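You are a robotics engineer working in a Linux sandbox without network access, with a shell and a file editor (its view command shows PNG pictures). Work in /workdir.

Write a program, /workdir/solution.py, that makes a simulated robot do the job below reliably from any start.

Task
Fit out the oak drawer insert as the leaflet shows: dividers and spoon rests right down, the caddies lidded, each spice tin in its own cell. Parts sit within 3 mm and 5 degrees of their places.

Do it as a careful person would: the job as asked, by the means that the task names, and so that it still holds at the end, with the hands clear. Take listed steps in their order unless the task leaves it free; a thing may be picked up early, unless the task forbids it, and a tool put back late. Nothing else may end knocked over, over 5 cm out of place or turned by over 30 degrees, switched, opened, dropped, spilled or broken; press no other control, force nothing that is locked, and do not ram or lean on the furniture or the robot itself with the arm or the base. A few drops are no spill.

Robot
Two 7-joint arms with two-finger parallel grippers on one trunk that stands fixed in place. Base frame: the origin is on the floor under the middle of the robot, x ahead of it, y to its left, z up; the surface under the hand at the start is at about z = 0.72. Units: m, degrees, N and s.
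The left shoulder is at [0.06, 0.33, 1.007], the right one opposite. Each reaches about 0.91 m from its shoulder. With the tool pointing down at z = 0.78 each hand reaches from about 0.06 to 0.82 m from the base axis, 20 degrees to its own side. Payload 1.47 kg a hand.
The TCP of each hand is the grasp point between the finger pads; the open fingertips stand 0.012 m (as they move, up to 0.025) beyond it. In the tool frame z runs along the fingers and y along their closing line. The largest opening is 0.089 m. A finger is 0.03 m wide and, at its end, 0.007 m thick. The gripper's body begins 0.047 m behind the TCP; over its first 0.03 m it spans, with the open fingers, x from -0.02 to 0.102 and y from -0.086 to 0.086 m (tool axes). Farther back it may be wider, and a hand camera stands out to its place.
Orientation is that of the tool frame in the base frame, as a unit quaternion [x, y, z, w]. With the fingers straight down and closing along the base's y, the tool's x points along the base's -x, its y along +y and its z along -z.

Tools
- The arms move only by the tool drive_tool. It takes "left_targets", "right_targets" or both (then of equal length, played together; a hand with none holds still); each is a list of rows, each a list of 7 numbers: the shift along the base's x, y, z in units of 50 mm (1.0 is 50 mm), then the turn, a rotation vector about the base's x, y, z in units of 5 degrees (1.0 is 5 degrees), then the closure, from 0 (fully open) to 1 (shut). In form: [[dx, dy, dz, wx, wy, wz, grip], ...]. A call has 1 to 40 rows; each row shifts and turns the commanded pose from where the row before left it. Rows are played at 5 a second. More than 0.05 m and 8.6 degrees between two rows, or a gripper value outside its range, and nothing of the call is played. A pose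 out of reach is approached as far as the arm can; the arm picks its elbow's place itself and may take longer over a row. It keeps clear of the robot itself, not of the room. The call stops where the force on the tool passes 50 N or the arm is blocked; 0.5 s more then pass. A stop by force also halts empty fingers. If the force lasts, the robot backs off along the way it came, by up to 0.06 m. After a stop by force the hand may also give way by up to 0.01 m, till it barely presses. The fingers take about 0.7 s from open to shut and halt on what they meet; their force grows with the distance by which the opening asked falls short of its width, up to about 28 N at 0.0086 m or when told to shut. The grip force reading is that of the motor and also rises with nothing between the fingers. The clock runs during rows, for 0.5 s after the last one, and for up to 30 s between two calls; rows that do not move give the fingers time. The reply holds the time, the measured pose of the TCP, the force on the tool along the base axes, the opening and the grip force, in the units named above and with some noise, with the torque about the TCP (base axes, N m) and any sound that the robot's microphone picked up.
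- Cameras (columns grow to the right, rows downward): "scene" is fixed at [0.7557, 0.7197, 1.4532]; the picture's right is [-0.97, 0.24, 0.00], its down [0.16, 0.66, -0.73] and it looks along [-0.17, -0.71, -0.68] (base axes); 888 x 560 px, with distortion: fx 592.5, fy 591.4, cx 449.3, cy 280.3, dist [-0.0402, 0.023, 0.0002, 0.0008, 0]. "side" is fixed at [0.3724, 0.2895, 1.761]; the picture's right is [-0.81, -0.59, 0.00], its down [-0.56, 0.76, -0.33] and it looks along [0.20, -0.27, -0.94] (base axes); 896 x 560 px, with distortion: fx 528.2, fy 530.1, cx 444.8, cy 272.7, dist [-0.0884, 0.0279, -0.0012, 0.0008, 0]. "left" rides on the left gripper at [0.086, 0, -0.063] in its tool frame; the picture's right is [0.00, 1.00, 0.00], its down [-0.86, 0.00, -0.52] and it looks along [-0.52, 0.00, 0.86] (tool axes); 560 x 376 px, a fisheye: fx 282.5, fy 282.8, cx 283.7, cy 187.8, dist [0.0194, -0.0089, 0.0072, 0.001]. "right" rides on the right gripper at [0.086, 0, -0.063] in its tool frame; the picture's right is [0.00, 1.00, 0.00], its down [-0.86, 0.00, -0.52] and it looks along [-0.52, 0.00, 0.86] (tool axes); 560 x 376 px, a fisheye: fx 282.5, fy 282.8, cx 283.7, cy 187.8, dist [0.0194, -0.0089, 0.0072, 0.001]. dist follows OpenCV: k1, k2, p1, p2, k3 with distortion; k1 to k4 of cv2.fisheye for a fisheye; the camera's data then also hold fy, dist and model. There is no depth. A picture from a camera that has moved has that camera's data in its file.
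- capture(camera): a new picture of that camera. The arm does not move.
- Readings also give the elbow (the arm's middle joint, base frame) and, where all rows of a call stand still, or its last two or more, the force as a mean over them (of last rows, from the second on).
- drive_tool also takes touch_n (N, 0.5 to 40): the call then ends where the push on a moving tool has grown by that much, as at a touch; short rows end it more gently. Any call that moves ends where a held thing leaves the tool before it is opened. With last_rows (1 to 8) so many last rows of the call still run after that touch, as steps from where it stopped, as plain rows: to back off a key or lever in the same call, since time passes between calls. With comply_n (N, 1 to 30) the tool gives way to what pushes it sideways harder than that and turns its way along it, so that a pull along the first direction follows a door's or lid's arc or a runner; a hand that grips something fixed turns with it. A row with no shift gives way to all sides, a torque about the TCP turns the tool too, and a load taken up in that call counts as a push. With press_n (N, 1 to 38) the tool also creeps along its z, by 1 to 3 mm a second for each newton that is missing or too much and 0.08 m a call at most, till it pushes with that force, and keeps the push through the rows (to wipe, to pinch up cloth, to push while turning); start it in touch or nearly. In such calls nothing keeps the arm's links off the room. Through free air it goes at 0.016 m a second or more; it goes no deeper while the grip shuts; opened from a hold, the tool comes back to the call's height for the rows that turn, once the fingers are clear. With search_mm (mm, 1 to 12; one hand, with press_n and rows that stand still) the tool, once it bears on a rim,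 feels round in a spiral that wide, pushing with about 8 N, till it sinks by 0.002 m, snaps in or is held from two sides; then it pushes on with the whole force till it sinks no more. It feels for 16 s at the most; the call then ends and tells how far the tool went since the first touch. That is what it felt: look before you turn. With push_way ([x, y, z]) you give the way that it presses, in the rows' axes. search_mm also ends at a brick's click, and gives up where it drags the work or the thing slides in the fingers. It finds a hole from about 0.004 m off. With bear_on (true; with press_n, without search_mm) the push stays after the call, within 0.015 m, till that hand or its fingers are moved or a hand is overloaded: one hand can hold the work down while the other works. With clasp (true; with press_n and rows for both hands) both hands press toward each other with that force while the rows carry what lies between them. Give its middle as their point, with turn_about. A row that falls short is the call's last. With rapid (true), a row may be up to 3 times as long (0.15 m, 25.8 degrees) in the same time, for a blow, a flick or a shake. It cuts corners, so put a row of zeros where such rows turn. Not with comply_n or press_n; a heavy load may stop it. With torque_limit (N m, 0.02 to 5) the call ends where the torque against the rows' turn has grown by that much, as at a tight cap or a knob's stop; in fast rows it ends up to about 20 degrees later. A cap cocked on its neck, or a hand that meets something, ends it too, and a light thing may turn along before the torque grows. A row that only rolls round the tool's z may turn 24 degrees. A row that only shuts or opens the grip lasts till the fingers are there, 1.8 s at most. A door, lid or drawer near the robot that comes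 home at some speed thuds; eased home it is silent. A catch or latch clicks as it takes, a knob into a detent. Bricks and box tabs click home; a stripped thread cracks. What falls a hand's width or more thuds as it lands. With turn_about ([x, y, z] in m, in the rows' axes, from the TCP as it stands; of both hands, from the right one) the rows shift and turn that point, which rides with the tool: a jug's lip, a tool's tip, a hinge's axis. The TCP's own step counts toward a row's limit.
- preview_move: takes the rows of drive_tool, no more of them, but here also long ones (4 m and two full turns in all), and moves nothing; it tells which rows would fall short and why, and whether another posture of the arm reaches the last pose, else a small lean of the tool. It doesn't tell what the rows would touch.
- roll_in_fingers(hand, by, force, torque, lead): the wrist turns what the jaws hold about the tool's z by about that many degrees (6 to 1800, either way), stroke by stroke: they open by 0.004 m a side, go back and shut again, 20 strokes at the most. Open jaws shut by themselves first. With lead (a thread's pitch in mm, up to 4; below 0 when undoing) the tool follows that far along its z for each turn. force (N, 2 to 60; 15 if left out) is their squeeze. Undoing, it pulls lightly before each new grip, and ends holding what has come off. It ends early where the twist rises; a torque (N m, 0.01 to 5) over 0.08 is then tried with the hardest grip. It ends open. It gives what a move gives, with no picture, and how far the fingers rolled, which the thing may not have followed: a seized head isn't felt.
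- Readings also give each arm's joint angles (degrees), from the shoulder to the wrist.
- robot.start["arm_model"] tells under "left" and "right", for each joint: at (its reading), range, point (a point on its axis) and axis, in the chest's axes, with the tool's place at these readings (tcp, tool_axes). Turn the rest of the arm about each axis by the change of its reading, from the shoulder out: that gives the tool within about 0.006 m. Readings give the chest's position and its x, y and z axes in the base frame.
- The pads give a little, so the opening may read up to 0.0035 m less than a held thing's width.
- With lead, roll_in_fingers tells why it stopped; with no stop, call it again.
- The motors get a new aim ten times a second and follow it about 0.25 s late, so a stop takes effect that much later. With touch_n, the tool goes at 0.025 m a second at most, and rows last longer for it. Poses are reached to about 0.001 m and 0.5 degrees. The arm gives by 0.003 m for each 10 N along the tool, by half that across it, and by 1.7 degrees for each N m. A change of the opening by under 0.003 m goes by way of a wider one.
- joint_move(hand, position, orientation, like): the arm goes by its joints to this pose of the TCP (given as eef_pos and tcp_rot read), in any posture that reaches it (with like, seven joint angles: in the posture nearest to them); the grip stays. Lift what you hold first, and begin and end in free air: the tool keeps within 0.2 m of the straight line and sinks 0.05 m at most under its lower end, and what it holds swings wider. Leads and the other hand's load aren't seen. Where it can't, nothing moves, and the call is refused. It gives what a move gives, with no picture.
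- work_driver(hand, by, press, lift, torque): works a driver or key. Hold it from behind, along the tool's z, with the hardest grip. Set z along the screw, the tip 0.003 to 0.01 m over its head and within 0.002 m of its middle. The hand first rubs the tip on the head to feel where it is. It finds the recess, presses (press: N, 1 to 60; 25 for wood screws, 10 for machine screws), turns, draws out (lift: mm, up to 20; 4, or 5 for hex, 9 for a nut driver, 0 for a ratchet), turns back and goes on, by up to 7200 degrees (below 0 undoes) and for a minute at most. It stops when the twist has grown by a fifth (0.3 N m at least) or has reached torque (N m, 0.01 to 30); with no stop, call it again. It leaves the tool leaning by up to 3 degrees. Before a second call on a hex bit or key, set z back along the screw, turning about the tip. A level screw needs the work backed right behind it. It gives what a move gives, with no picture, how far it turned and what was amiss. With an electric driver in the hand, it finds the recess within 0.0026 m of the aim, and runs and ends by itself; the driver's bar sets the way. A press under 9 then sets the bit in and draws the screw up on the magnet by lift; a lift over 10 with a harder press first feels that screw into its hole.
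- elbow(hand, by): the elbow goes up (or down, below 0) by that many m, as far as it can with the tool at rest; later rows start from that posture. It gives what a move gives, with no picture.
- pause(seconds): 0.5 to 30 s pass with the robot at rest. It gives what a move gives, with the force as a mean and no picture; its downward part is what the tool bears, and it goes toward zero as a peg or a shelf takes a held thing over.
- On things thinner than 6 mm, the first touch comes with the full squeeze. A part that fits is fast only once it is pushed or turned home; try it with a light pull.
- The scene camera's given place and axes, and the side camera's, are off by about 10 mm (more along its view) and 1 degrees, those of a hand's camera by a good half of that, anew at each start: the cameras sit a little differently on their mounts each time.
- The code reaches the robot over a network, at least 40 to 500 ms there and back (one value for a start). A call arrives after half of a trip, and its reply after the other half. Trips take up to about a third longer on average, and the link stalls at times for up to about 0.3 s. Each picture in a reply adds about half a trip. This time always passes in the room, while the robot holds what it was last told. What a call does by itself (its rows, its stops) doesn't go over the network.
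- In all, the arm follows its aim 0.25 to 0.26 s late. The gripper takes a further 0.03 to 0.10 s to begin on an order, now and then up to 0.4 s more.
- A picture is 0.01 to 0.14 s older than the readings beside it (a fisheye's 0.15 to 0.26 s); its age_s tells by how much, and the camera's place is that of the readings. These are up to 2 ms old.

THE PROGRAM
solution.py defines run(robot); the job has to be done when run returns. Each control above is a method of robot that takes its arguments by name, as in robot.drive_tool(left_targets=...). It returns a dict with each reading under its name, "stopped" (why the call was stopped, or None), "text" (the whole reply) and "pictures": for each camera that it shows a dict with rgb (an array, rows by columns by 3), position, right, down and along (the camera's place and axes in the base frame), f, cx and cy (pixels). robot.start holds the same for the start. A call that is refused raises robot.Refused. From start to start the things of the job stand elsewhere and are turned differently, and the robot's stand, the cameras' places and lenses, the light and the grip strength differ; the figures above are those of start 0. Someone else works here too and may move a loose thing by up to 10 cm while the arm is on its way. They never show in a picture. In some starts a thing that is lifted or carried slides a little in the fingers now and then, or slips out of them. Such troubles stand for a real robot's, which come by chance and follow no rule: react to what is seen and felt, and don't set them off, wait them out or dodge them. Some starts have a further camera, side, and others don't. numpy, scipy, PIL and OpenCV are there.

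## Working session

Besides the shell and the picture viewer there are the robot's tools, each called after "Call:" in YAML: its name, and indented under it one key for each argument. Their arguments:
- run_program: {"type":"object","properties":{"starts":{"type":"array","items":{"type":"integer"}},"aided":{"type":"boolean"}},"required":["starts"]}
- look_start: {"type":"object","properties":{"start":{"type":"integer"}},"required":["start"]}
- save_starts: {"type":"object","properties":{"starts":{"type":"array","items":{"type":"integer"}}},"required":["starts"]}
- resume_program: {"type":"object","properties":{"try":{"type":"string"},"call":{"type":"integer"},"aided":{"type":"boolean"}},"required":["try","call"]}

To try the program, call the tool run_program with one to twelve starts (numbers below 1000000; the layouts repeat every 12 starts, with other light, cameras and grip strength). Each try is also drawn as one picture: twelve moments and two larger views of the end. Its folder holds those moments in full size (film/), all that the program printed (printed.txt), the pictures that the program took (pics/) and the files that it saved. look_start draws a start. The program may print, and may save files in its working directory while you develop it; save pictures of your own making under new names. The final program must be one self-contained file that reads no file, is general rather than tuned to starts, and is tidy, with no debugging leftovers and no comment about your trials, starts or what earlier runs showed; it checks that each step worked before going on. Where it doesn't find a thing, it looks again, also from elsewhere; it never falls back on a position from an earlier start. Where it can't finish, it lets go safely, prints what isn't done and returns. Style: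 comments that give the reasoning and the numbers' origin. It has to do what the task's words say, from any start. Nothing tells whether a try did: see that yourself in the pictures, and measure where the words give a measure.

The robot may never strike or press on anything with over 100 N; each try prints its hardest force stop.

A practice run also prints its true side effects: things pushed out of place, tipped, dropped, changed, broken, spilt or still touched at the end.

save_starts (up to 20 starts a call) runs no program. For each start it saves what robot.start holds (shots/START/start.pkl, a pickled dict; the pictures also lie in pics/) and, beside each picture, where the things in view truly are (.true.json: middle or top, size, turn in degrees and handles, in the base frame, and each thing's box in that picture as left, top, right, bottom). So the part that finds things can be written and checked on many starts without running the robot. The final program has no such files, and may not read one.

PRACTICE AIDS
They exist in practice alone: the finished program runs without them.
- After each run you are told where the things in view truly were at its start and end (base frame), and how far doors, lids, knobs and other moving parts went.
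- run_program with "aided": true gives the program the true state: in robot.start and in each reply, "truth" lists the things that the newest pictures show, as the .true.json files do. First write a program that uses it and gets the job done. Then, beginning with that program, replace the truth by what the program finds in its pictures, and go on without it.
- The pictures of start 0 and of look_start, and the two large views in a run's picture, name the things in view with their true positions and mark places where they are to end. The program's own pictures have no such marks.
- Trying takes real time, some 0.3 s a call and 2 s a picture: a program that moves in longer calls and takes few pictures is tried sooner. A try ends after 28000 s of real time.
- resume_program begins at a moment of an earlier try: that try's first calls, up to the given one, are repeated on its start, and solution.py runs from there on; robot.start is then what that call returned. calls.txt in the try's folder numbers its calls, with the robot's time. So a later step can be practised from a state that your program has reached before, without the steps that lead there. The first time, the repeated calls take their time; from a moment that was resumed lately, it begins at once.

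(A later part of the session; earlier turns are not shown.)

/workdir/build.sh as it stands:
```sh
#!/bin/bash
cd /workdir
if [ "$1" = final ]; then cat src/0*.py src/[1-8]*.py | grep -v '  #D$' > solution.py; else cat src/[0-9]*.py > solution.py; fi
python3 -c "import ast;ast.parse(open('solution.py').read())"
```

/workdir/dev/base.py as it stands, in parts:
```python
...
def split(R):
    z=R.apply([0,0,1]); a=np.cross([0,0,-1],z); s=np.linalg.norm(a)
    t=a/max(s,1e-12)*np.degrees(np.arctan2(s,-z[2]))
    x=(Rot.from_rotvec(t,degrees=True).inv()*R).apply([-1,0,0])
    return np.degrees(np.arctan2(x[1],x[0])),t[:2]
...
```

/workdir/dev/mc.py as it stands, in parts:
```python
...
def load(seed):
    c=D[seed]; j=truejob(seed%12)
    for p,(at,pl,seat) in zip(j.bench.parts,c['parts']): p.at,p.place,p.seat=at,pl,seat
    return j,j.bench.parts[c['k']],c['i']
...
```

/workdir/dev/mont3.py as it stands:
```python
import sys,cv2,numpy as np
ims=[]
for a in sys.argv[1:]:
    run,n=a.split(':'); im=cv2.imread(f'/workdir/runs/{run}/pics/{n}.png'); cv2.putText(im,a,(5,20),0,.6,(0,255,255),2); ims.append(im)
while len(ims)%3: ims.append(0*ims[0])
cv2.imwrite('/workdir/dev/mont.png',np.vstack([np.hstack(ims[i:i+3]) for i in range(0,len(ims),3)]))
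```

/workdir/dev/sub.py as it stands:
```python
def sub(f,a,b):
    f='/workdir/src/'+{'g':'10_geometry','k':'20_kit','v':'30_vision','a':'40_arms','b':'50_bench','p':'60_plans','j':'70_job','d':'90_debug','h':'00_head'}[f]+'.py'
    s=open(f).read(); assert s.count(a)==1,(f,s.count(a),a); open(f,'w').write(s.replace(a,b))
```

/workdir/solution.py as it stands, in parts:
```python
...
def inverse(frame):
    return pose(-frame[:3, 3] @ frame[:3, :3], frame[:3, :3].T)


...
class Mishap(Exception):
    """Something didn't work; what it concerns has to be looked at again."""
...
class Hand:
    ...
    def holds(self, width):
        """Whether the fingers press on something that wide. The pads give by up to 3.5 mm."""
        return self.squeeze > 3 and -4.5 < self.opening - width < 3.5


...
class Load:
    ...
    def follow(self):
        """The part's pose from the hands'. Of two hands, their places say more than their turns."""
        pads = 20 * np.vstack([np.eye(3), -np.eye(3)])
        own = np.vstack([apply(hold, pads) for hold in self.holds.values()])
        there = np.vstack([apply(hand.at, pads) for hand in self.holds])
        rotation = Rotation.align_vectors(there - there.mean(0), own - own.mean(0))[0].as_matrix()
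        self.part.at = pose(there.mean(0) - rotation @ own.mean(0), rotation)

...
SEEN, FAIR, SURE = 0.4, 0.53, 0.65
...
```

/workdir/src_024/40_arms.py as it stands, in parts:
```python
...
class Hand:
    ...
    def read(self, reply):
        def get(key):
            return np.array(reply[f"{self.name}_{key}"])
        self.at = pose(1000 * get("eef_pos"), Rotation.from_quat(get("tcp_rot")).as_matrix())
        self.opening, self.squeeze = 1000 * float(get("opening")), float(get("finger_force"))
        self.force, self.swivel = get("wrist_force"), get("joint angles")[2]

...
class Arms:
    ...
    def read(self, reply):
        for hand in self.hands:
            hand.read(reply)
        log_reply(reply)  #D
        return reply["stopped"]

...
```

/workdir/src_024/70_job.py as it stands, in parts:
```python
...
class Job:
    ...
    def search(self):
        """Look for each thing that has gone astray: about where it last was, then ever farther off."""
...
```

View /workdir/dev/mont.png

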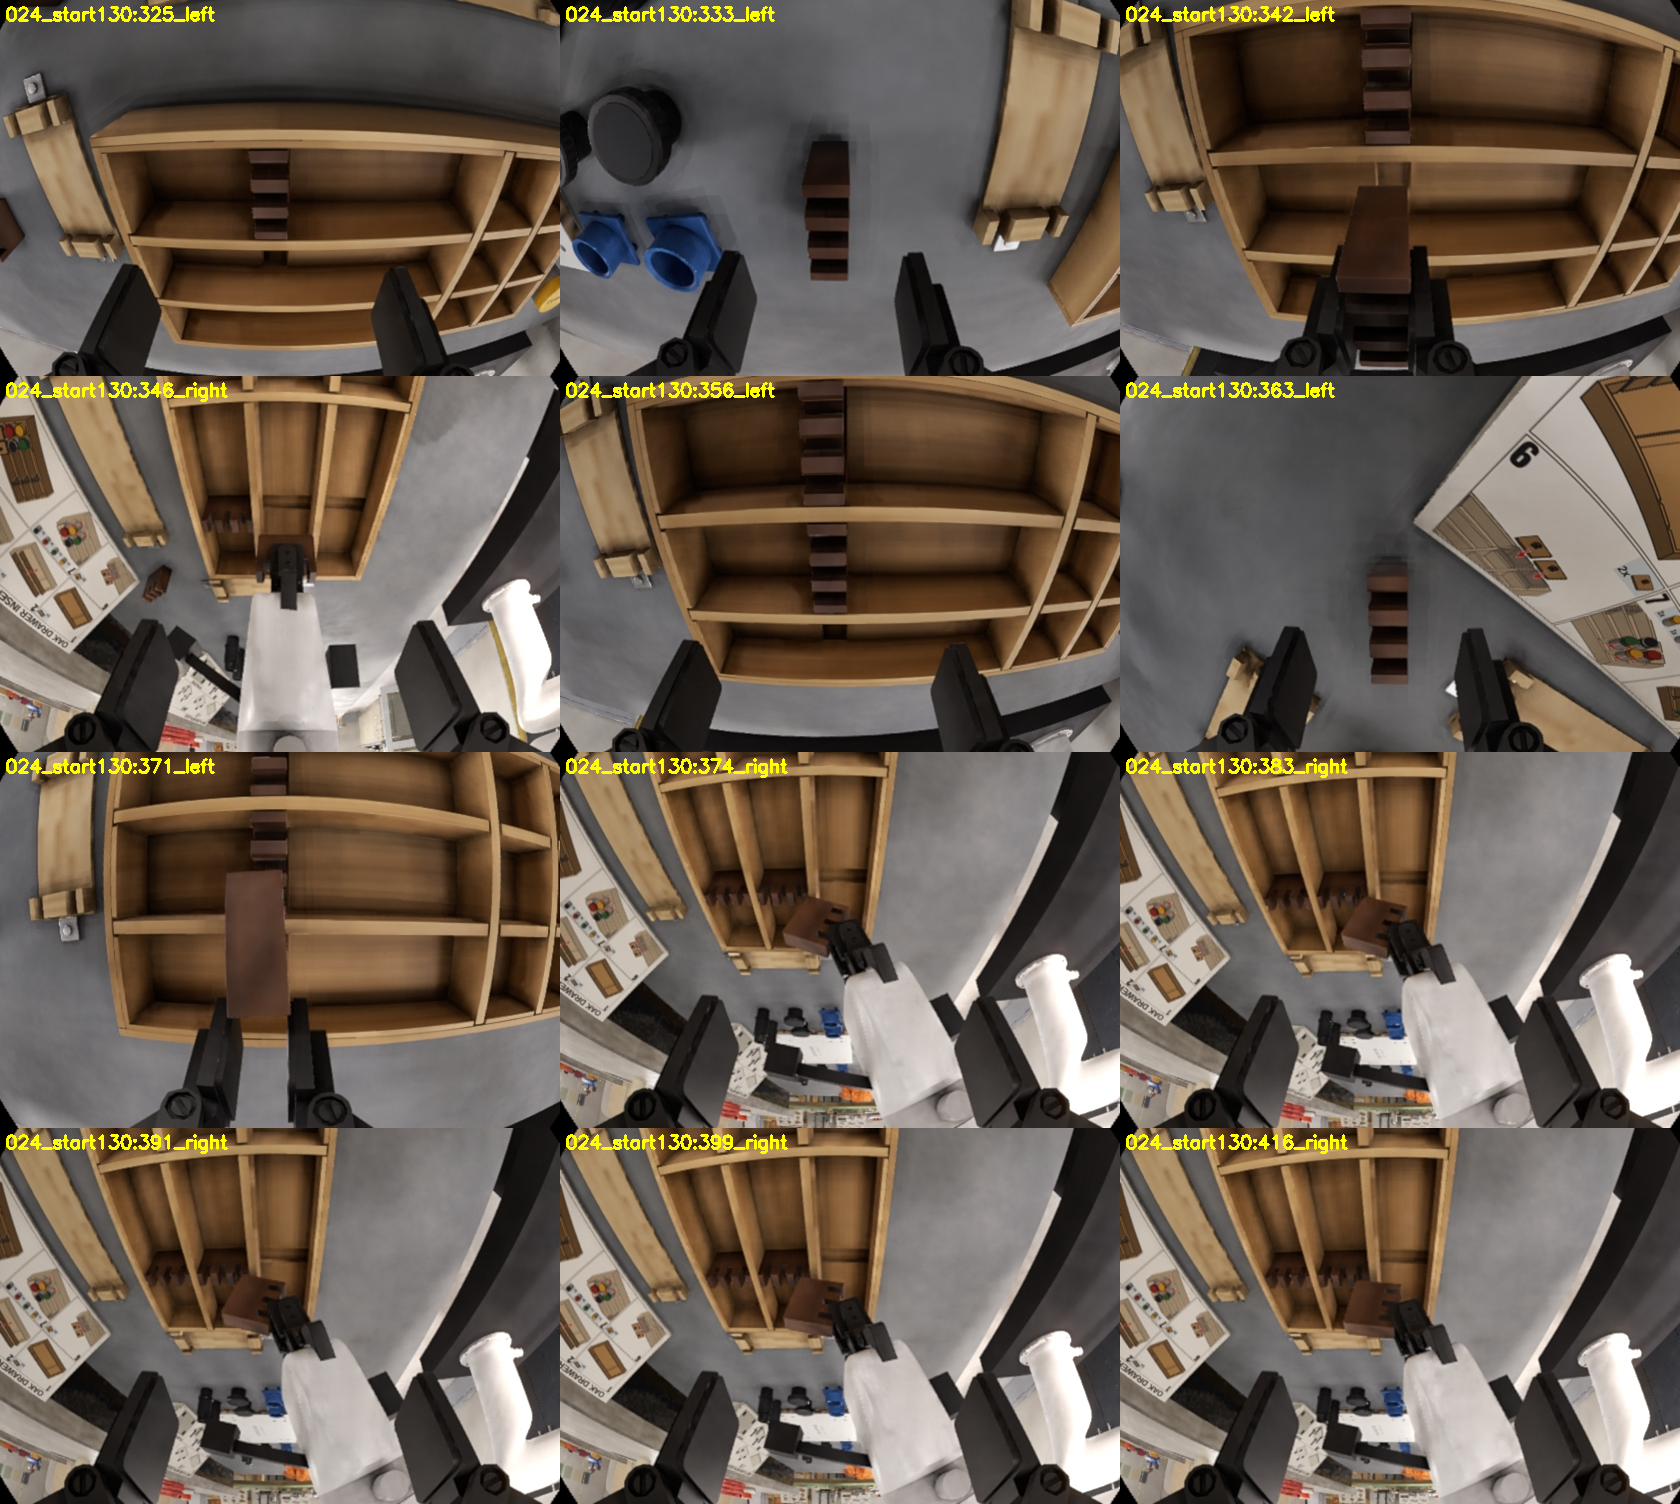

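```bash
cd /workdir; cat > dev/hf.py <<'E'
import re,glob,collections,numpy as np
S=collections.defaultdict(list); low=[]
for f in sorted(glob.glob('/workdir/runs/01[6-9]_start*/log.txt')+glob.glob('/workdir/runs/02*_start*/log.txt')):
    L=[l for l in open(f).read().split('\n') if '  > ' not in l and ' truth ' not in l]; part=None
    for i,l in enumerate(L):
        m=re.search(r' plan (.*?) [\d.]+ [\d.]+ \{',l)
        if m: part=m.group(1); plan=l
        m=re.search(r'hand fit (\S+) (\S+)',l)
        if m:
            s=float(m.group(1)); S[part].append(s)
            if s<0.36:
                nxt=next((x for x in L[i+1:] if re.search('hand fit|accept|MISHAP',x)),'')
                low.append((f.split('/')[3],part,l[:100],'->',nxt[16:80]))
for k,v in S.items(): print(k,len(v),np.percentile(v,[0,1,5,50]).round(2))
for x in low: print(*x)
E
python3 dev/hf.py
```

```text
cross divider 259 [0.47 0.5  0.59 0.73]
spoon rest 234 [0.03 0.04 0.08 0.46]
caddy 128 [0.41 0.43 0.51 0.62]
lid 191 [0.44 0.52 0.56 0.68]
pepper tin 64 [0.55 0.55 0.56 0.63]
paprika tin 61 [0.45 0.46 0.46 0.53]
thyme tin 62 [0.45 0.49 0.55 0.62]
curry tin 62 [0.43 0.43 0.46 0.52]
016_start36 spoon rest  703.9 c400 cpu95 hand fit 0.35 0.6 [-0.1 -0.   0.6  0.  -0.   0. ] -> 5 accept spoon rest [0.65 0.21] [-0.6  0.2  0. ]
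018_start57 spoon rest  460.8 c270 cpu104 hand fit 0.3 0.8 [ 0.6  0.   0.   0.   0.8 -0. ] -> 04 accept spoon rest [1.06 0.1 ] [ 1.1 -0.1 -0. ]
018_start57 spoon rest  514.0 c298 cpu106 hand fit 0.34 0.2 [ 0.1 -0.   0.2  0.   0.   0. ] -> 06 accept spoon rest [0.05 0.05] [ 0. -0. -0.]
018_start59 spoon rest  773.4 c423 cpu142 hand fit 0.07 1.7 [-1.2  0.  -1.1  0.  -0.2  0. ] -> 43 hand fit 0.07 16.5 [-0.9  0.  16.1 -0.   0.7  0. ]
018_start59 spoon rest  781.8 c431 cpu143 hand fit 0.07 16.5 [-0.9  0.  16.1 -0.   0.7  0. ] -> 43 hand fit 0.08 16.6 [-0.3  0.  15.9 -0.   1.3  0. ]
018_start59 spoon rest  789.5 c439 cpu143 hand fit 0.08 16.6 [-0.3  0.  15.9 -0.   1.3  0. ] -> 43 hand fit 0.07 16.9 [ 0.1  0.  16.7  0.   0.5 -0. ]
018_start59 spoon rest  797.4 c447 cpu143 hand fit 0.07 16.9 [ 0.1  0.  16.7  0.   0.5 -0. ] -> 43 MISHAP the spoon rest doesn't go down
018_start63 spoon rest  476.4 c310 cpu111 hand fit 0.32 0.9 [-0.4 -0.   0.1 -0.   0.5 -0. ] -> 11 accept spoon rest [0.31 0.09] [ 0.2 -0.2 -0. ]
018_start63 spoon rest  704.2 c436 cpu125 hand fit 0.32 0.6 [-0.1 -0.  -0.5  0.   0.2 -0. ] -> 25 accept spoon rest [1.08 0.1 ] [ 1.1 -0.3  0. ]
019_start67 spoon rest  604.2 c346 cpu109 hand fit 0.33 1.7 [-1.2 -0.  -1.1 -0.  -0.2 -0. ] -> 09 accept spoon rest [0.37 0.45] [ 0.3 -0.3 -0. ]
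019_start67 spoon rest  657.2 c373 cpu112 hand fit 0.32 0.6 [ 0.2  0.  -0.3 -0.   0.4  0. ] -> 12 accept spoon rest [0.49 0.03] [ 0.5 -0.1 -0. ]
019_start67 spoon rest  709.2 c399 cpu112 hand fit 0.3 0.8 [-0.7  0.   0.2  0.   0.   0. ] -> 13 accept spoon rest [0.56 0.12] [-0.5 -0.1 -0. ]
019_start70 spoon rest  730.7 c418 cpu139 hand fit 0.29 0.8 [ 0.4 -0.  -0.6 -0.   0.2  0. ] -> 39 accept spoon rest [0.98 0.01] [1.  0.1 0. ]
019_start70 spoon rest  782.7 c446 cpu140 hand fit 0.33 0.9 [-0.3  0.  -0.8 -0.  -0.2  0. ] -> 40 accept spoon rest [0.64 0.21] [-0.4 -0.5  0. ]
019_start70 spoon rest  837.1 c475 cpu142 hand fit 0.32 0.4 [-0.3 -0.  -0.1  0.  -0.1 -0. ] -> 43 accept spoon rest [0.99 0.38] [ 0.9 -0.3  0. ]
019_start72 spoon rest  541.2 c330 cpu117 hand fit 0.34 0.9 [ 0.4 -0.   0.7  0.   0.3  0. ] -> 17 accept spoon rest [0.89 0.02] [ 0.9  0.1 -0. ]
019_start75 spoon rest  648.4 c398 cpu124 hand fit 0.33 0.9 [ 0.3  0.  -0.7 -0.  -0.2  0. ] -> 24 accept spoon rest [1.44 0.04] [ 1.4  0.2 -0. ]
019_start75 spoon rest  698.3 c425 cpu125 hand fit 0.27 1.9 [ 0.4  0.  -0.9 -0.  -1.  -0. ] -> 25 accept spoon rest [0.86 0.01] [ 0.8  0.2 -0. ]
019_start78 spoon rest  500.4 c279 cpu110 hand fit 0.04 0.3 [-0.2 -0.   0.  -0.  -0.4  0. ] -> 10 hand fit 0.08 18.5 [-0.8 -0.  17.8  0.  -1.3  0. ]
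019_start78 spoon rest  509.6 c287 cpu110 hand fit 0.08 18.5 [-0.8 -0.  17.8  0.  -1.3  0. ] -> 10 hand fit 0.09 19.0 [-0.8  0.  18.1 -0.  -1.8 -0. ]
019_start78 spoon rest  518.1 c295 cpu110 hand fit 0.09 19.0 [-0.8  0.  18.1 -0.  -1.8 -0. ] -> 11 hand fit 0.08 19.1 [-1.6 -0.  17.9 -0.  -2.2 -0. ]
019_start78 spoon rest  527.3 c303 cpu111 hand fit 0.08 19.1 [-1.6 -0.  17.9 -0.  -2.2 -0. ] -> 11 MISHAP the spoon rest doesn't go down
019_start78 spoon rest  584.3 c334 cpu113 hand fit 0.1 2.2 [-1.5  0.  -1.  -0.   0.4 -0. ] -> 13 hand fit 0.11 2.7 [-2.3 -0.  -0.9 -0.  -0.8 -0. ]
019_start78 spoon rest  600.9 c347 cpu113 hand fit 0.11 2.7 [-2.3 -0.  -0.9 -0.  -0.8 -0. ] -> 14 hand fit 0.1 1.8 [-0.5 -0.  -1.1 -0.   0.6  0. ]
019_start78 spoon rest  619.9 c362 cpu114 hand fit 0.1 1.8 [-0.5 -0.  -1.1 -0.   0.6  0. ] -> 14 hand fit 0.15 1.9 [-1.5  0.  -1.1  0.  -0.1  0. ]
019_start78 spoon rest  633.6 c372 cpu114 hand fit 0.15 1.9 [-1.5  0.  -1.1  0.  -0.1  0. ] -> 14 MISHAP the spoon rest doesn't go down
019_start78 spoon rest  696.8 c406 cpu116 hand fit 0.1 1.6 [-1.5 -0.  -0.4 -0.  -0.3 -0. ] -> 16 hand fit 0.14 1.6 [-0.3 -0.  -0.8  0.   0.9  0. ]
019_start78 spoon rest  714.0 c420 cpu116 hand fit 0.14 1.6 [-0.3 -0.  -0.8  0.   0.9  0. ] -> 17 hand fit 0.14 1.0 [-0.3  0.  -0.9  0.   0.1 -0. ]
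019_start78 spoon rest  728.1 c430 cpu117 hand fit 0.14 1.0 [-0.3  0.  -0.9  0.   0.1 -0. ] -> 17 hand fit 0.1 3.0 [-1.7  0.  -1.7  0.  -1.6  0. ]
019_start78 spoon rest  742.6 c441 cpu117 hand fit 0.1 3.0 [-1.7  0.  -1.7  0.  -1.6  0. ] -> 17 MISHAP the spoon rest doesn't go down
019_start78 spoon rest  805.6 c473 cpu119 hand fit 0.12 2.2 [-0.3  0.  -1.7 -0.   0.6 -0. ] -> 20 hand fit 0.07 1.2 [-0.8 -0.  -0.8 -0.  -0.1 -0. ]
019_start78 spoon rest  821.3 c484 cpu120 hand fit 0.07 1.2 [-0.8 -0.  -0.8 -0.  -0.1 -0. ] -> 20 hand fit 0.12 1.1 [-0.6 -0.  -0.7  0.   0.2  0. ]
019_start78 spoon rest  836.2 c496 cpu120 hand fit 0.12 1.1 [-0.6 -0.  -0.7  0.   0.2  0. ] -> 20 hand fit 0.1 1.5 [-1.   0.  -0.7 -0.  -1.   0. ]
019_start78 spoon rest  855.5 c512 cpu120 hand fit 0.1 1.5 [-1.   0.  -0.7 -0.  -1.   0. ] -> 20 MISHAP the spoon rest doesn't go down
019_start78 spoon rest  917.0 c545 cpu123 hand fit 0.08 1.3 [-0.4  0.  -0.9 -0.   0.4  0. ] -> 23 hand fit 0.09 1.4 [-1.2 -0.  -0.4  0.   0.2 -0. ]
019_start78 spoon rest  930.2 c555 cpu123 hand fit 0.09 1.4 [-1.2 -0.  -0.4  0.   0.2 -0. ] -> 23 hand fit 0.07 1.4 [-0.2  0.  -1.3 -0.  -0.1  0. ]
019_start78 spoon rest  943.4 c565 cpu123 hand fit 0.07 1.4 [-0.2  0.  -1.3 -0.  -0.1  0. ] -> 24 hand fit 0.08 1.4 [-0.7  0.  -1.   0.  -0.3  0. ]
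019_start78 spoon rest  967.5 c585 cpu124 hand fit 0.08 1.4 [-0.7  0.  -1.   0.  -0.3  0. ] -> 24 MISHAP the spoon rest doesn't go down
019_start78 spoon rest 1034.3 c623 cpu127 hand fit 0.1 1.8 [-1.3 -0.  -1.1 -0.  -0.5 -0. ] -> 27 hand fit 0.11 1.6 [-1.  -0.  -0.8  0.   0.3  0. ]
019_start78 spoon rest 1047.3 c633 cpu127 hand fit 0.11 1.6 [-1.  -0.  -0.8  0.   0.3  0. ] -> 28 hand fit 0.08 2.0 [-1.6  0.  -1.   0.  -0.4 -0. ]
019_start78 spoon rest 1062.5 c645 cpu128 hand fit 0.08 2.0 [-1.6  0.  -1.   0.  -0.4 -0. ] -> 28 hand fit 0.12 2.0 [-1.2 -0.  -1.5  0.  -0.2  0. ]
019_start78 spoon rest 1078.1 c657 cpu128 hand fit 0.12 2.0 [-1.2 -0.  -1.5  0.  -0.2  0. ] -> 28 MISHAP the spoon rest doesn't go down
019_start78 spoon rest 1142.7 c692 cpu131 hand fit 0.16 2.0 [-0.9  0.  -0.6 -0.   0.9 -0. ] -> 31 hand fit 0.16 2.0 [-1.8 -0.  -0.6 -0.  -0.6  0. ]
019_start78 spoon rest 1157.3 c703 cpu131 hand fit 0.16 2.0 [-1.8 -0.  -0.6 -0.  -0.6  0. ] -> 32 hand fit 0.16 2.0 [-1.7 -0.  -0.7 -0.  -0.6  0. ]
019_start78 spoon rest 1174.2 c715 cpu132 hand fit 0.16 2.0 [-1.7 -0.  -0.7 -0.  -0.6  0. ] -> 32 hand fit 0.17 2.5 [-2.  0. -1.  0. -1.  0.]
019_start78 spoon rest 1188.2 c726 cpu132 hand fit 0.17 2.5 [-2.  0. -1.  0. -1.  0.] -> 32 MISHAP the spoon rest doesn't go down
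019_start78 spoon rest 1246.4 c756 cpu135 hand fit 0.14 1.3 [-1.2 -0.  -0.4  0.   0.1  0. ] -> 35 hand fit 0.16 2.2 [-1.8  0.  -0.9  0.  -0.8 -0. ]
019_start78 spoon rest 1262.8 c769 cpu135 hand fit 0.16 2.2 [-1.8  0.  -0.9  0.  -0.8 -0. ] -> 36 hand fit 0.16 2.3 [-1.4 -0.  -1.4  0.  -0.8 -0. ]
019_start78 spoon rest 1276.1 c779 cpu136 hand fit 0.16 2.3 [-1.4 -0.  -1.4  0.  -0.8 -0. ] -> 36 hand fit 0.14 2.1 [-0.4 -0.  -1.7  0.   0.4 -0. ]
019_start78 spoon rest 1289.4 c789 cpu136 hand fit 0.14 2.1 [-0.4 -0.  -1.7  0.   0.4 -0. ] -> 36 MISHAP the spoon rest doesn't go down
019_start78 spoon rest 1357.0 c829 cpu139 hand fit 0.21 2.3 [-2.  -0.  -0.9 -0.   0.1 -0. ] -> 39 hand fit 0.17 2.4 [-2.3 -0.  -0.6 -0.  -0.1  0. ]
019_start78 spoon rest 1370.2 c839 cpu139 hand fit 0.17 2.4 [-2.3 -0.  -0.6 -0.  -0.1  0. ] -> 40 hand fit 0.17 2.4 [-2.2 -0.  -1.   0.  -0.3  0. ]
019_start78 spoon rest 1384.0 c850 cpu140 hand fit 0.17 2.4 [-2.2 -0.  -1.   0.  -0.3  0. ] -> 40 hand fit 0.15 2.4 [-1.8  0.  -1.2  0.  -0.5  0. ]
019_start78 spoon rest 1396.8 c860 cpu140 hand fit 0.15 2.4 [-1.8  0.  -1.2  0.  -0.5  0. ] -> 40 MISHAP the spoon rest doesn't go down
019_start78 spoon rest 1455.3 c891 cpu142 hand fit 0.09 1.2 [-1.  -0.  -0.5  0.   0.1 -0. ] -> 43 hand fit 0.05 2.5 [-1.7 -0.   0.2 -0.   0.8 -0. ]
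019_start78 spoon rest 1483.1 c907 cpu143 hand fit 0.05 2.5 [-1.7 -0.   0.2 -0.   0.8 -0. ] -> 43 hand fit 0.04 1.0 [-0.4 -0.   0.2 -0.   0.5 -0. ]
019_start78 spoon rest 1508.3 c922 cpu143 hand fit 0.04 1.0 [-0.4 -0.   0.2 -0.   0.5 -0. ] -> 44 hand fit 0.03 1.2 [-0.8 -0.   0.3  0.   0.3 -0. ]
019_start78 spoon rest 1529.0 c933 cpu144 hand fit 0.03 1.2 [-0.8 -0.   0.3  0.   0.3 -0. ] -> 44 MISHAP the spoon rest doesn't go down
020_start86 spoon rest 1000.9 c467 cpu191 hand fit 0.22 1.4 [ 0.8 -0.  -1.1  0.   0.1  0. ] -> 91 accept spoon rest [0.71 0.42] [ 0.7  0.1 -0. ]
020_start89 spoon rest  758.7 c450 cpu190 hand fit 0.33 1.1 [-0.2 -0.  -0.6 -0.   0.5  0. ] -> 90 accept spoon rest [0.55 0.04] [-0.5 -0.2  0. ]
022_start103 spoon rest  631.6 c336 cpu157 hand fit 0.35 1.0 [-0.5 -0.  -0.2 -0.   0.5 -0. ] -> 57 accept spoon rest [1.12 0.19] [ 1.  -0.5  0. ]
022_start107 spoon rest  540.4 c323 cpu162 hand fit 0.34 2.3 [ 0.4  0.  -2.1 -0.   0.3 -0. ] -> 62 accept spoon rest [0.59 0.13] [-0.6  0.2  0. ]
022_start108 spoon rest  436.8 c278 cpu148 hand fit 0.33 0.1 [-0.1  0.   0.1 -0.  -0.  -0. ] -> 48 accept spoon rest [0.33 0.13] [ 0.1 -0.3 -0. ]
022_start108 spoon rest  489.3 c306 cpu151 hand fit 0.34 0.9 [0.4 0.  0.3 0.  0.8 0. ] -> 51 accept spoon rest [0.31 0.07] [ 0.1 -0.3 -0. ]
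022_start108 spoon rest  540.6 c332 cpu152 hand fit 0.24 0.9 [-0.5  0.  -0.3  0.  -1.   0. ] -> 52 accept spoon rest [1.17 0.01] [ 1.1 -0.2  0. ]
023_start116 spoon rest  618.0 c319 cpu187 hand fit 0.28 0.5 [-0.  -0.  -0.5  0.  -0.1 -0. ] -> 87 accept spoon rest [0.52 0.33] [ 0.5 -0.2 -0. ]
023_start116 spoon rest  683.5 c352 cpu189 hand fit 0.32 0.8 [-0.7  0.   0.2  0.  -0.3 -0. ] -> 89 accept spoon rest [0.61 0.18] [-0.   0.6 -0. ]
023_start117 spoon rest  600.7 c310 cpu179 hand fit 0.34 0.6 [ 0.  -0.  -0.6  0.   0.   0. ] -> 79 accept spoon rest [1.55 0.31] [ 1.4  0.6 -0. ]
023_start117 spoon rest  969.8 c458 cpu278 hand fit 0.31 0.9 [-0.6 -0.  -0.3  0.   0.2  0. ] -> 78 accept spoon rest [0.76 0.18] [-0.7 -0.2  0. ]
023_start118 spoon rest  553.2 c336 cpu200 hand fit 0.35 1.5 [-0.4 -0.   1.  -0.   0.4  0. ] -> 00 accept spoon rest [0.17 0.15] [-0.1 -0.1  0. ]
023_start124 spoon rest  478.2 c309 cpu199 hand fit 0.31 21.0 [-4.6 -0.  15.   0.  -9.8  0. ] -> 99 accept spoon rest [0.77 0.02] [ 0.8  0.1 -0. ]
023_start124 spoon rest  528.8 c339 cpu201 hand fit 0.33 0.9 [ 0.4 -0.  -0.7  0.  -0.2  0. ] -> 01 accept spoon rest [1.35 0.08] [1.2 0.6 0. ]
```

```bash
cd /workdir/dev; R=024_start130; python3 mont3.py $R:434_right $R:446_right $R:452_left $R:468_left $R:476_right $R:507_left
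```

```text
(no output)
```

View /workdir/dev/mont.png

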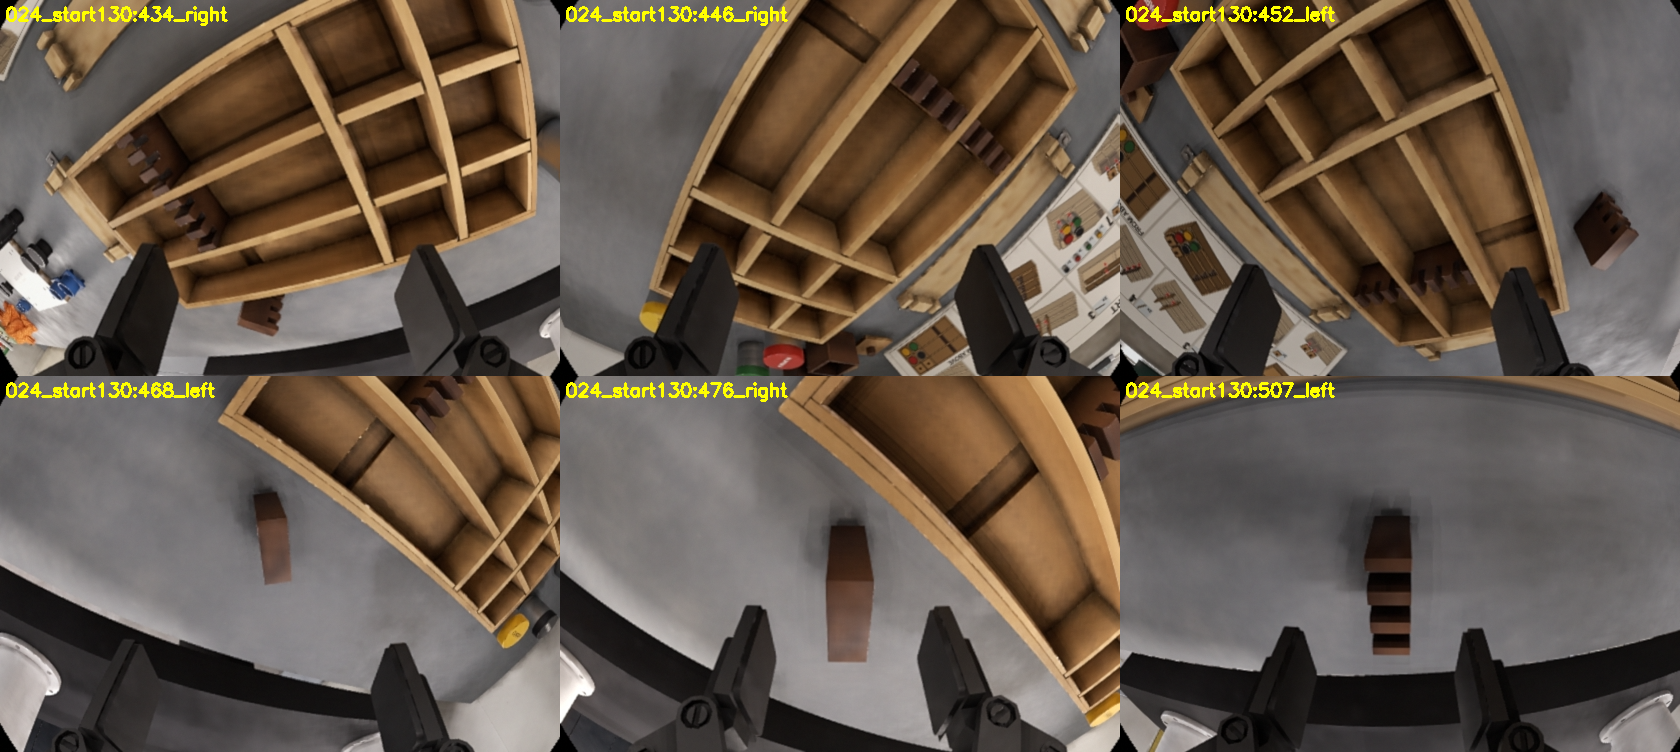

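```bash
cd /workdir/dev; python3 - <<'E'
from sub import sub
sub('j',"""            load.holds[hand] = inverse(seen.at) @ hand.at
            load.follow()

""","""            load.holds[hand] = inverse(seen.at) @ hand.at
            load.follow()
        elif score < 0.5 * SEEN and doubtful:       # it has swivelled too far to be fitted: more tries could lose it
            raise Mishap(f"the {part.name} isn't seen as it was gripped")

""")
sub('j',"""        if bench.insert.at is None or not loose:
            raise Mishap(f"the {'insert' if bench.insert.at is None else kind.name} isn't to be found")
""","""        if not loose:
            raise Mishap(f"the {kind.name} isn't to be found")
""")
sub('j',"""        self.search()
        if empty:
""","""        self.search()
        if self.bench.insert.at is None:
            raise Mishap("the insert isn't to be found")
        if empty:
""")
E
cd ..; ./build.sh final; awk 'length>120' solution.py; diff keep_024.py solution.py; sed -n '/^class View/,/def motion/p' solution.py
```

```text
1887a1888,1889
>         elif score < 0.5 * SEEN and doubtful:       # it has swivelled too far to be fitted: more tries could lose it
>             raise Mishap(f"the {part.name} isn't seen as it was gripped")
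1954,1955c1956,1957
<         if bench.insert.at is None or not loose:
<             raise Mishap(f"the {'insert' if bench.insert.at is None else kind.name} isn't to be found")
---
>         if not loose:
>             raise Mishap(f"the {kind.name} isn't to be found")
2006a2009,2010
>         if self.bench.insert.at is None:
>             raise Mishap("the insert isn't to be found")
class View:
    """One picture of a hand's fisheye camera. Its mount is the hand's, which calibrate() refines."""

    def __init__(self, picture, hand):
        self.given, self.hand = camera_pose(picture), hand
        self.focal = np.array([picture["f"], picture["fy"]])
        self.centre = np.array([picture["cx"], picture["cy"]])
        self.bend = [*np.array(picture["dist"])[::-1], 1]
        self.fingers = Thing(Shape(finger_solids(hand.opening, margin=1.5)), hand.at)
        rgb = cv2.GaussianBlur(np.asarray(picture["rgb"], np.float32), (0, 0), 0.6)
        # The table top and the fingers are grey: they give the white balance.
        some = rgb[::4, ::4].reshape(-1, 3)
        greys = some[(np.ptp(some, axis=1) < 0.22 * some.max(1)) & (np.abs(some.max(1) - 105) < 65)]
        if len(greys) > 300:
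            hand.white = np.median(greys / greys.mean(1, keepdims=True), 0)
        self.rgb = rgb / np.float32(hand.white)
        self.to_known = np.full(rgb.shape[:2], 99, np.float32)

    def knowing(self, scene):
        """The same view, with each pixel's distance from the edges that known things account for.
        Their creases and outlines are where the depth, taken at every other pixel, has a kink."""
        size, view = self.rgb.shape[1::-1], copy.copy(self)
        pixels = np.dstack(np.meshgrid(*(np.arange(0.5, n, 2) for n in size)))
        depth, _ = cast(scene, self.frame[:3, 3], self.rays(pixels).reshape(-1, 3))
        depth = np.minimum(depth, 999).reshape(pixels.shape[:2])
        smooth = np.uint8(np.abs(cv2.Laplacian(depth, -1)) < depth / 300)
        view.to_known = cv2.distanceTransform(cv2.resize(smooth, size, interpolation=cv2.INTER_NEAREST), cv2.DIST_L2, 3)
        return view

    def novelty(self, pixels):
        """0 on an edge of a known thing, and 1 from two pixels off."""
        return ramp(cv2.remap(self.to_known, np.float32(pixels), None, cv2.INTER_LINEAR), 0, 2)

    def outlines(self, stuff):
        """For each pixel, how clearly an unexplained edge of some stuff passes within a pixel of it.
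        Only the crest of a sharp step counts, which leaves out shading and soft shadows."""
        xx, yy, xy = gradient_products(self.rgb)
        steepness, normal = np.sqrt(xx + yy), 0.5 * np.arctan2(2 * xy, xx - yy)
        pixels = np.dstack(np.meshgrid(*map(np.arange, normal.shape[::-1])))
        across = np.dstack([np.cos(normal), np.sin(normal)])
        beside = [cv2.remap(steepness, np.float32(pixels + s * across), None, cv2.INTER_LINEAR)
                  for s in (-1, 1, -2.5, 2.5)]
        crest = ((steepness - np.minimum(*beside[2:])) * (steepness >= np.maximum(*beside[:2]))
                 * ramp(self.to_known, 0.5, 2.5))
        near_stuff = cv2.dilate(cv2.blur(likeness(self.rgb)[..., stuff], (3, 3)), np.ones((7, 7)))
        return cv2.dilate(np.float32(ramp(crest / grain(self.rgb), 0.3, 1.2) * near_stuff), np.ones((3, 3)))

    @property
    def frame(self):
        return self.given @ self.hand.mount_error

    def project(self, points):
        """The pixels of points, by OpenCV's fisheye model."""
        local = apply(inverse(self.frame), points)
        off_axis = np.hypot(local[..., 0], local[..., 1]) + 1e-9
        theta = np.arctan2(off_axis, local[..., 2])
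        scale = theta * np.polyval(self.bend, theta ** 2) / off_axis
        return local[..., :2] * scale[..., None] * self.focal + self.centre

    def rays(self, pixels):
        """The lines of sight through pixels, in base axes."""
        flat = (pixels - self.centre) / self.focal
        theta = bent = np.linalg.norm(flat, axis=-1, keepdims=True)
        for _ in range(4):
            theta = bent / np.polyval(self.bend, theta ** 2)
        return np.concatenate([unit(flat) * np.sin(theta), np.cos(theta)], -1) @ self.frame[:3, :3].T

    def covers(self, pixels):
        """Inside the picture and inside the lens's image circle, which cuts off the corners."""
        return (((pixels > 5) & (pixels < np.array(self.rgb.shape[1::-1]) - 6)).all(-1)
                & (np.linalg.norm((pixels - self.centre) / self.focal, axis=-1) < 1.08))

    def colours(self, pixels):
        return cv2.remap(self.rgb, np.float32(pixels), None, cv2.INTER_LINEAR, borderMode=cv2.BORDER_REPLICATE)


class Edges:
    """Where a thing's edges should show in a view, and where the picture has such edges near by.

    offsets and quality hold, for each visible edge point, the picture's steps along the edge's
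    normal (pixels) and how well the colours on their two sides agree with the model.
    """

    def __init__(self, view, thing, scene, reach):
        self.view = view
        self.predict(thing, [thing, view.fingers] + [t for t in scene if t is not thing and t.at is not None])
        if len(self.points):
            self.weight *= 0.2 + 0.8 * view.novelty(self.pixels[None])[0]
            self.measure(int(np.clip(max(reach, 1.3) * np.median(np.linalg.norm(self.gain, axis=1)), 3, 60)))

    def predict(self, thing, scene):
        """Pick the edge points that nothing hides, and work out what stuff should show on their two sides."""
        view, shape, rotation = self.view, thing.shape, thing.at[:3, :3]
        eye = view.frame[:3, 3]
        points = apply(thing.at, shape.points)
        facing = np.einsum("nfk,nk->nf", shape.normals @ rotation.T, unit(eye - points))
        # A face seen at under 3 degrees blurs its two edges into one.
        sharp = (facing > 0).any(1) & ~((facing > 0) & (facing < 0.05)).any(1)
        shown = np.where(shape.smooth, facing.prod(1) < 0, sharp) & view.covers(view.project(points))
        if not thing.held:              # its foot is lost in its own shadow
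            shown &= points[:, 2] > points[:, 2].min() + 0.5
        points, tangents, own = points[shown], shape.tangents[shown] @ rotation.T, shape.edge_stuff[shown]
        pixels = view.project(points)
        motion = (view.project(points[:, None] + 0.01 * np.eye(3)) - pixels[:, None]) / 0.01
        along = np.einsum("nk,nkp->np", tangents, motion)
        across = unit(along[:, ::-1] * [1, -1])
        probes = pixels + np.array([-1.5, 0, 1.5])[:, None, None] * across
        depth, stuff = (a.reshape(3, -1) for a in cast(scene, eye, view.rays(probes.reshape(-1, 2))))
        behind = np.linalg.norm(points - eye, axis=1) - depth
        hidden = (behind[::2] > 6).any(0) & ~shape.smooth[shown] | (behind[1] > np.where(shape.smooth[shown], 4, 0.7))
        keep = (~hidden & (stuff[::2] == own).any(0)
                & (np.linalg.norm(along, axis=1) > 0.2 * np.linalg.norm(motion, axis=(1, 2))))
        self.points, self.pixels, self.across, self.own = points[keep], pixels[keep], across[keep], own[keep]
        self.sides = stuff[::2, keep]
        self.gain = np.einsum("nkp,np->nk", motion[keep], self.across)     # pixels per mm
        scale = np.linalg.norm(self.gain, axis=1)
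        # Bevels and the calibration leave 0.5 mm of doubt, which close up is more than a pixel.
        self.slack = np.hypot(0.8, 0.5 * scale)
        # Edges within one stuff show by shading alone, and far ones run together: both count for less.
        self.weight = (shape.weights[shown][keep] * np.where(self.sides[0] != self.sides[1], 1.0, 0.4)
                       * np.minimum(scale / 1.2, 1) ** 2)

    def measure(self, reach):
        """Find the steps in colour within reach pixels of each point, to a fraction of a pixel."""
        steps = np.arange(-reach - 2, reach + 2.1, 0.5)
        line = self.pixels[:, None] + steps[:, None] * self.across[:, None]
        along = self.across[:, None, ::-1] * [1, -1]
        rgb = sum(self.view.colours(line + s * along) for s in (-1, 0, 1)) / 3
        change = np.linalg.norm(rgb[:, 2:] - rgb[:, :-2], axis=2)
        before, peak, after = change[:, 2:-4], change[:, 3:-3], change[:, 4:-2]
        self.offsets = steps[4:-4] + 0.25 * (before - after) / np.minimum(before + after - 2 * peak, -1e-6)
        self.quality = ramp(peak / grain(rgb[:, 4:-4]), 0.5, 2.0) * ((peak >= before) & (peak > after))
        looks, rows = likeness(rgb), np.arange(len(rgb))
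        for stuff, part in zip(self.sides, (slice(None, -8), slice(8, None))):
            # Something that isn't modelled may lie behind the thing: only its own colour is a must.
            doubt = np.where(stuff == self.own, 0.0, 0.35)[:, None]
            self.quality *= doubt + (1 - doubt) * looks[rows, part, stuff]
        self.offsets[self.quality == 0] = 1e3

    def motion(self, pivot):
```

```bash
cd /workdir/dev; python3 - <<'E'
from sub import sub
sub('j',"# it has swivelled too far to be fitted: more tries could lose it","# it may have swivelled right round: pushing on could drop it")
E
cd ..; ./build.sh final; awk 'length>120' solution.py; grep -n '#D\|log(\|inject\|open(' solution.py; python3 -c "import solution; print('ok')"; rm -rf __pycache__
```

```text
ok
```

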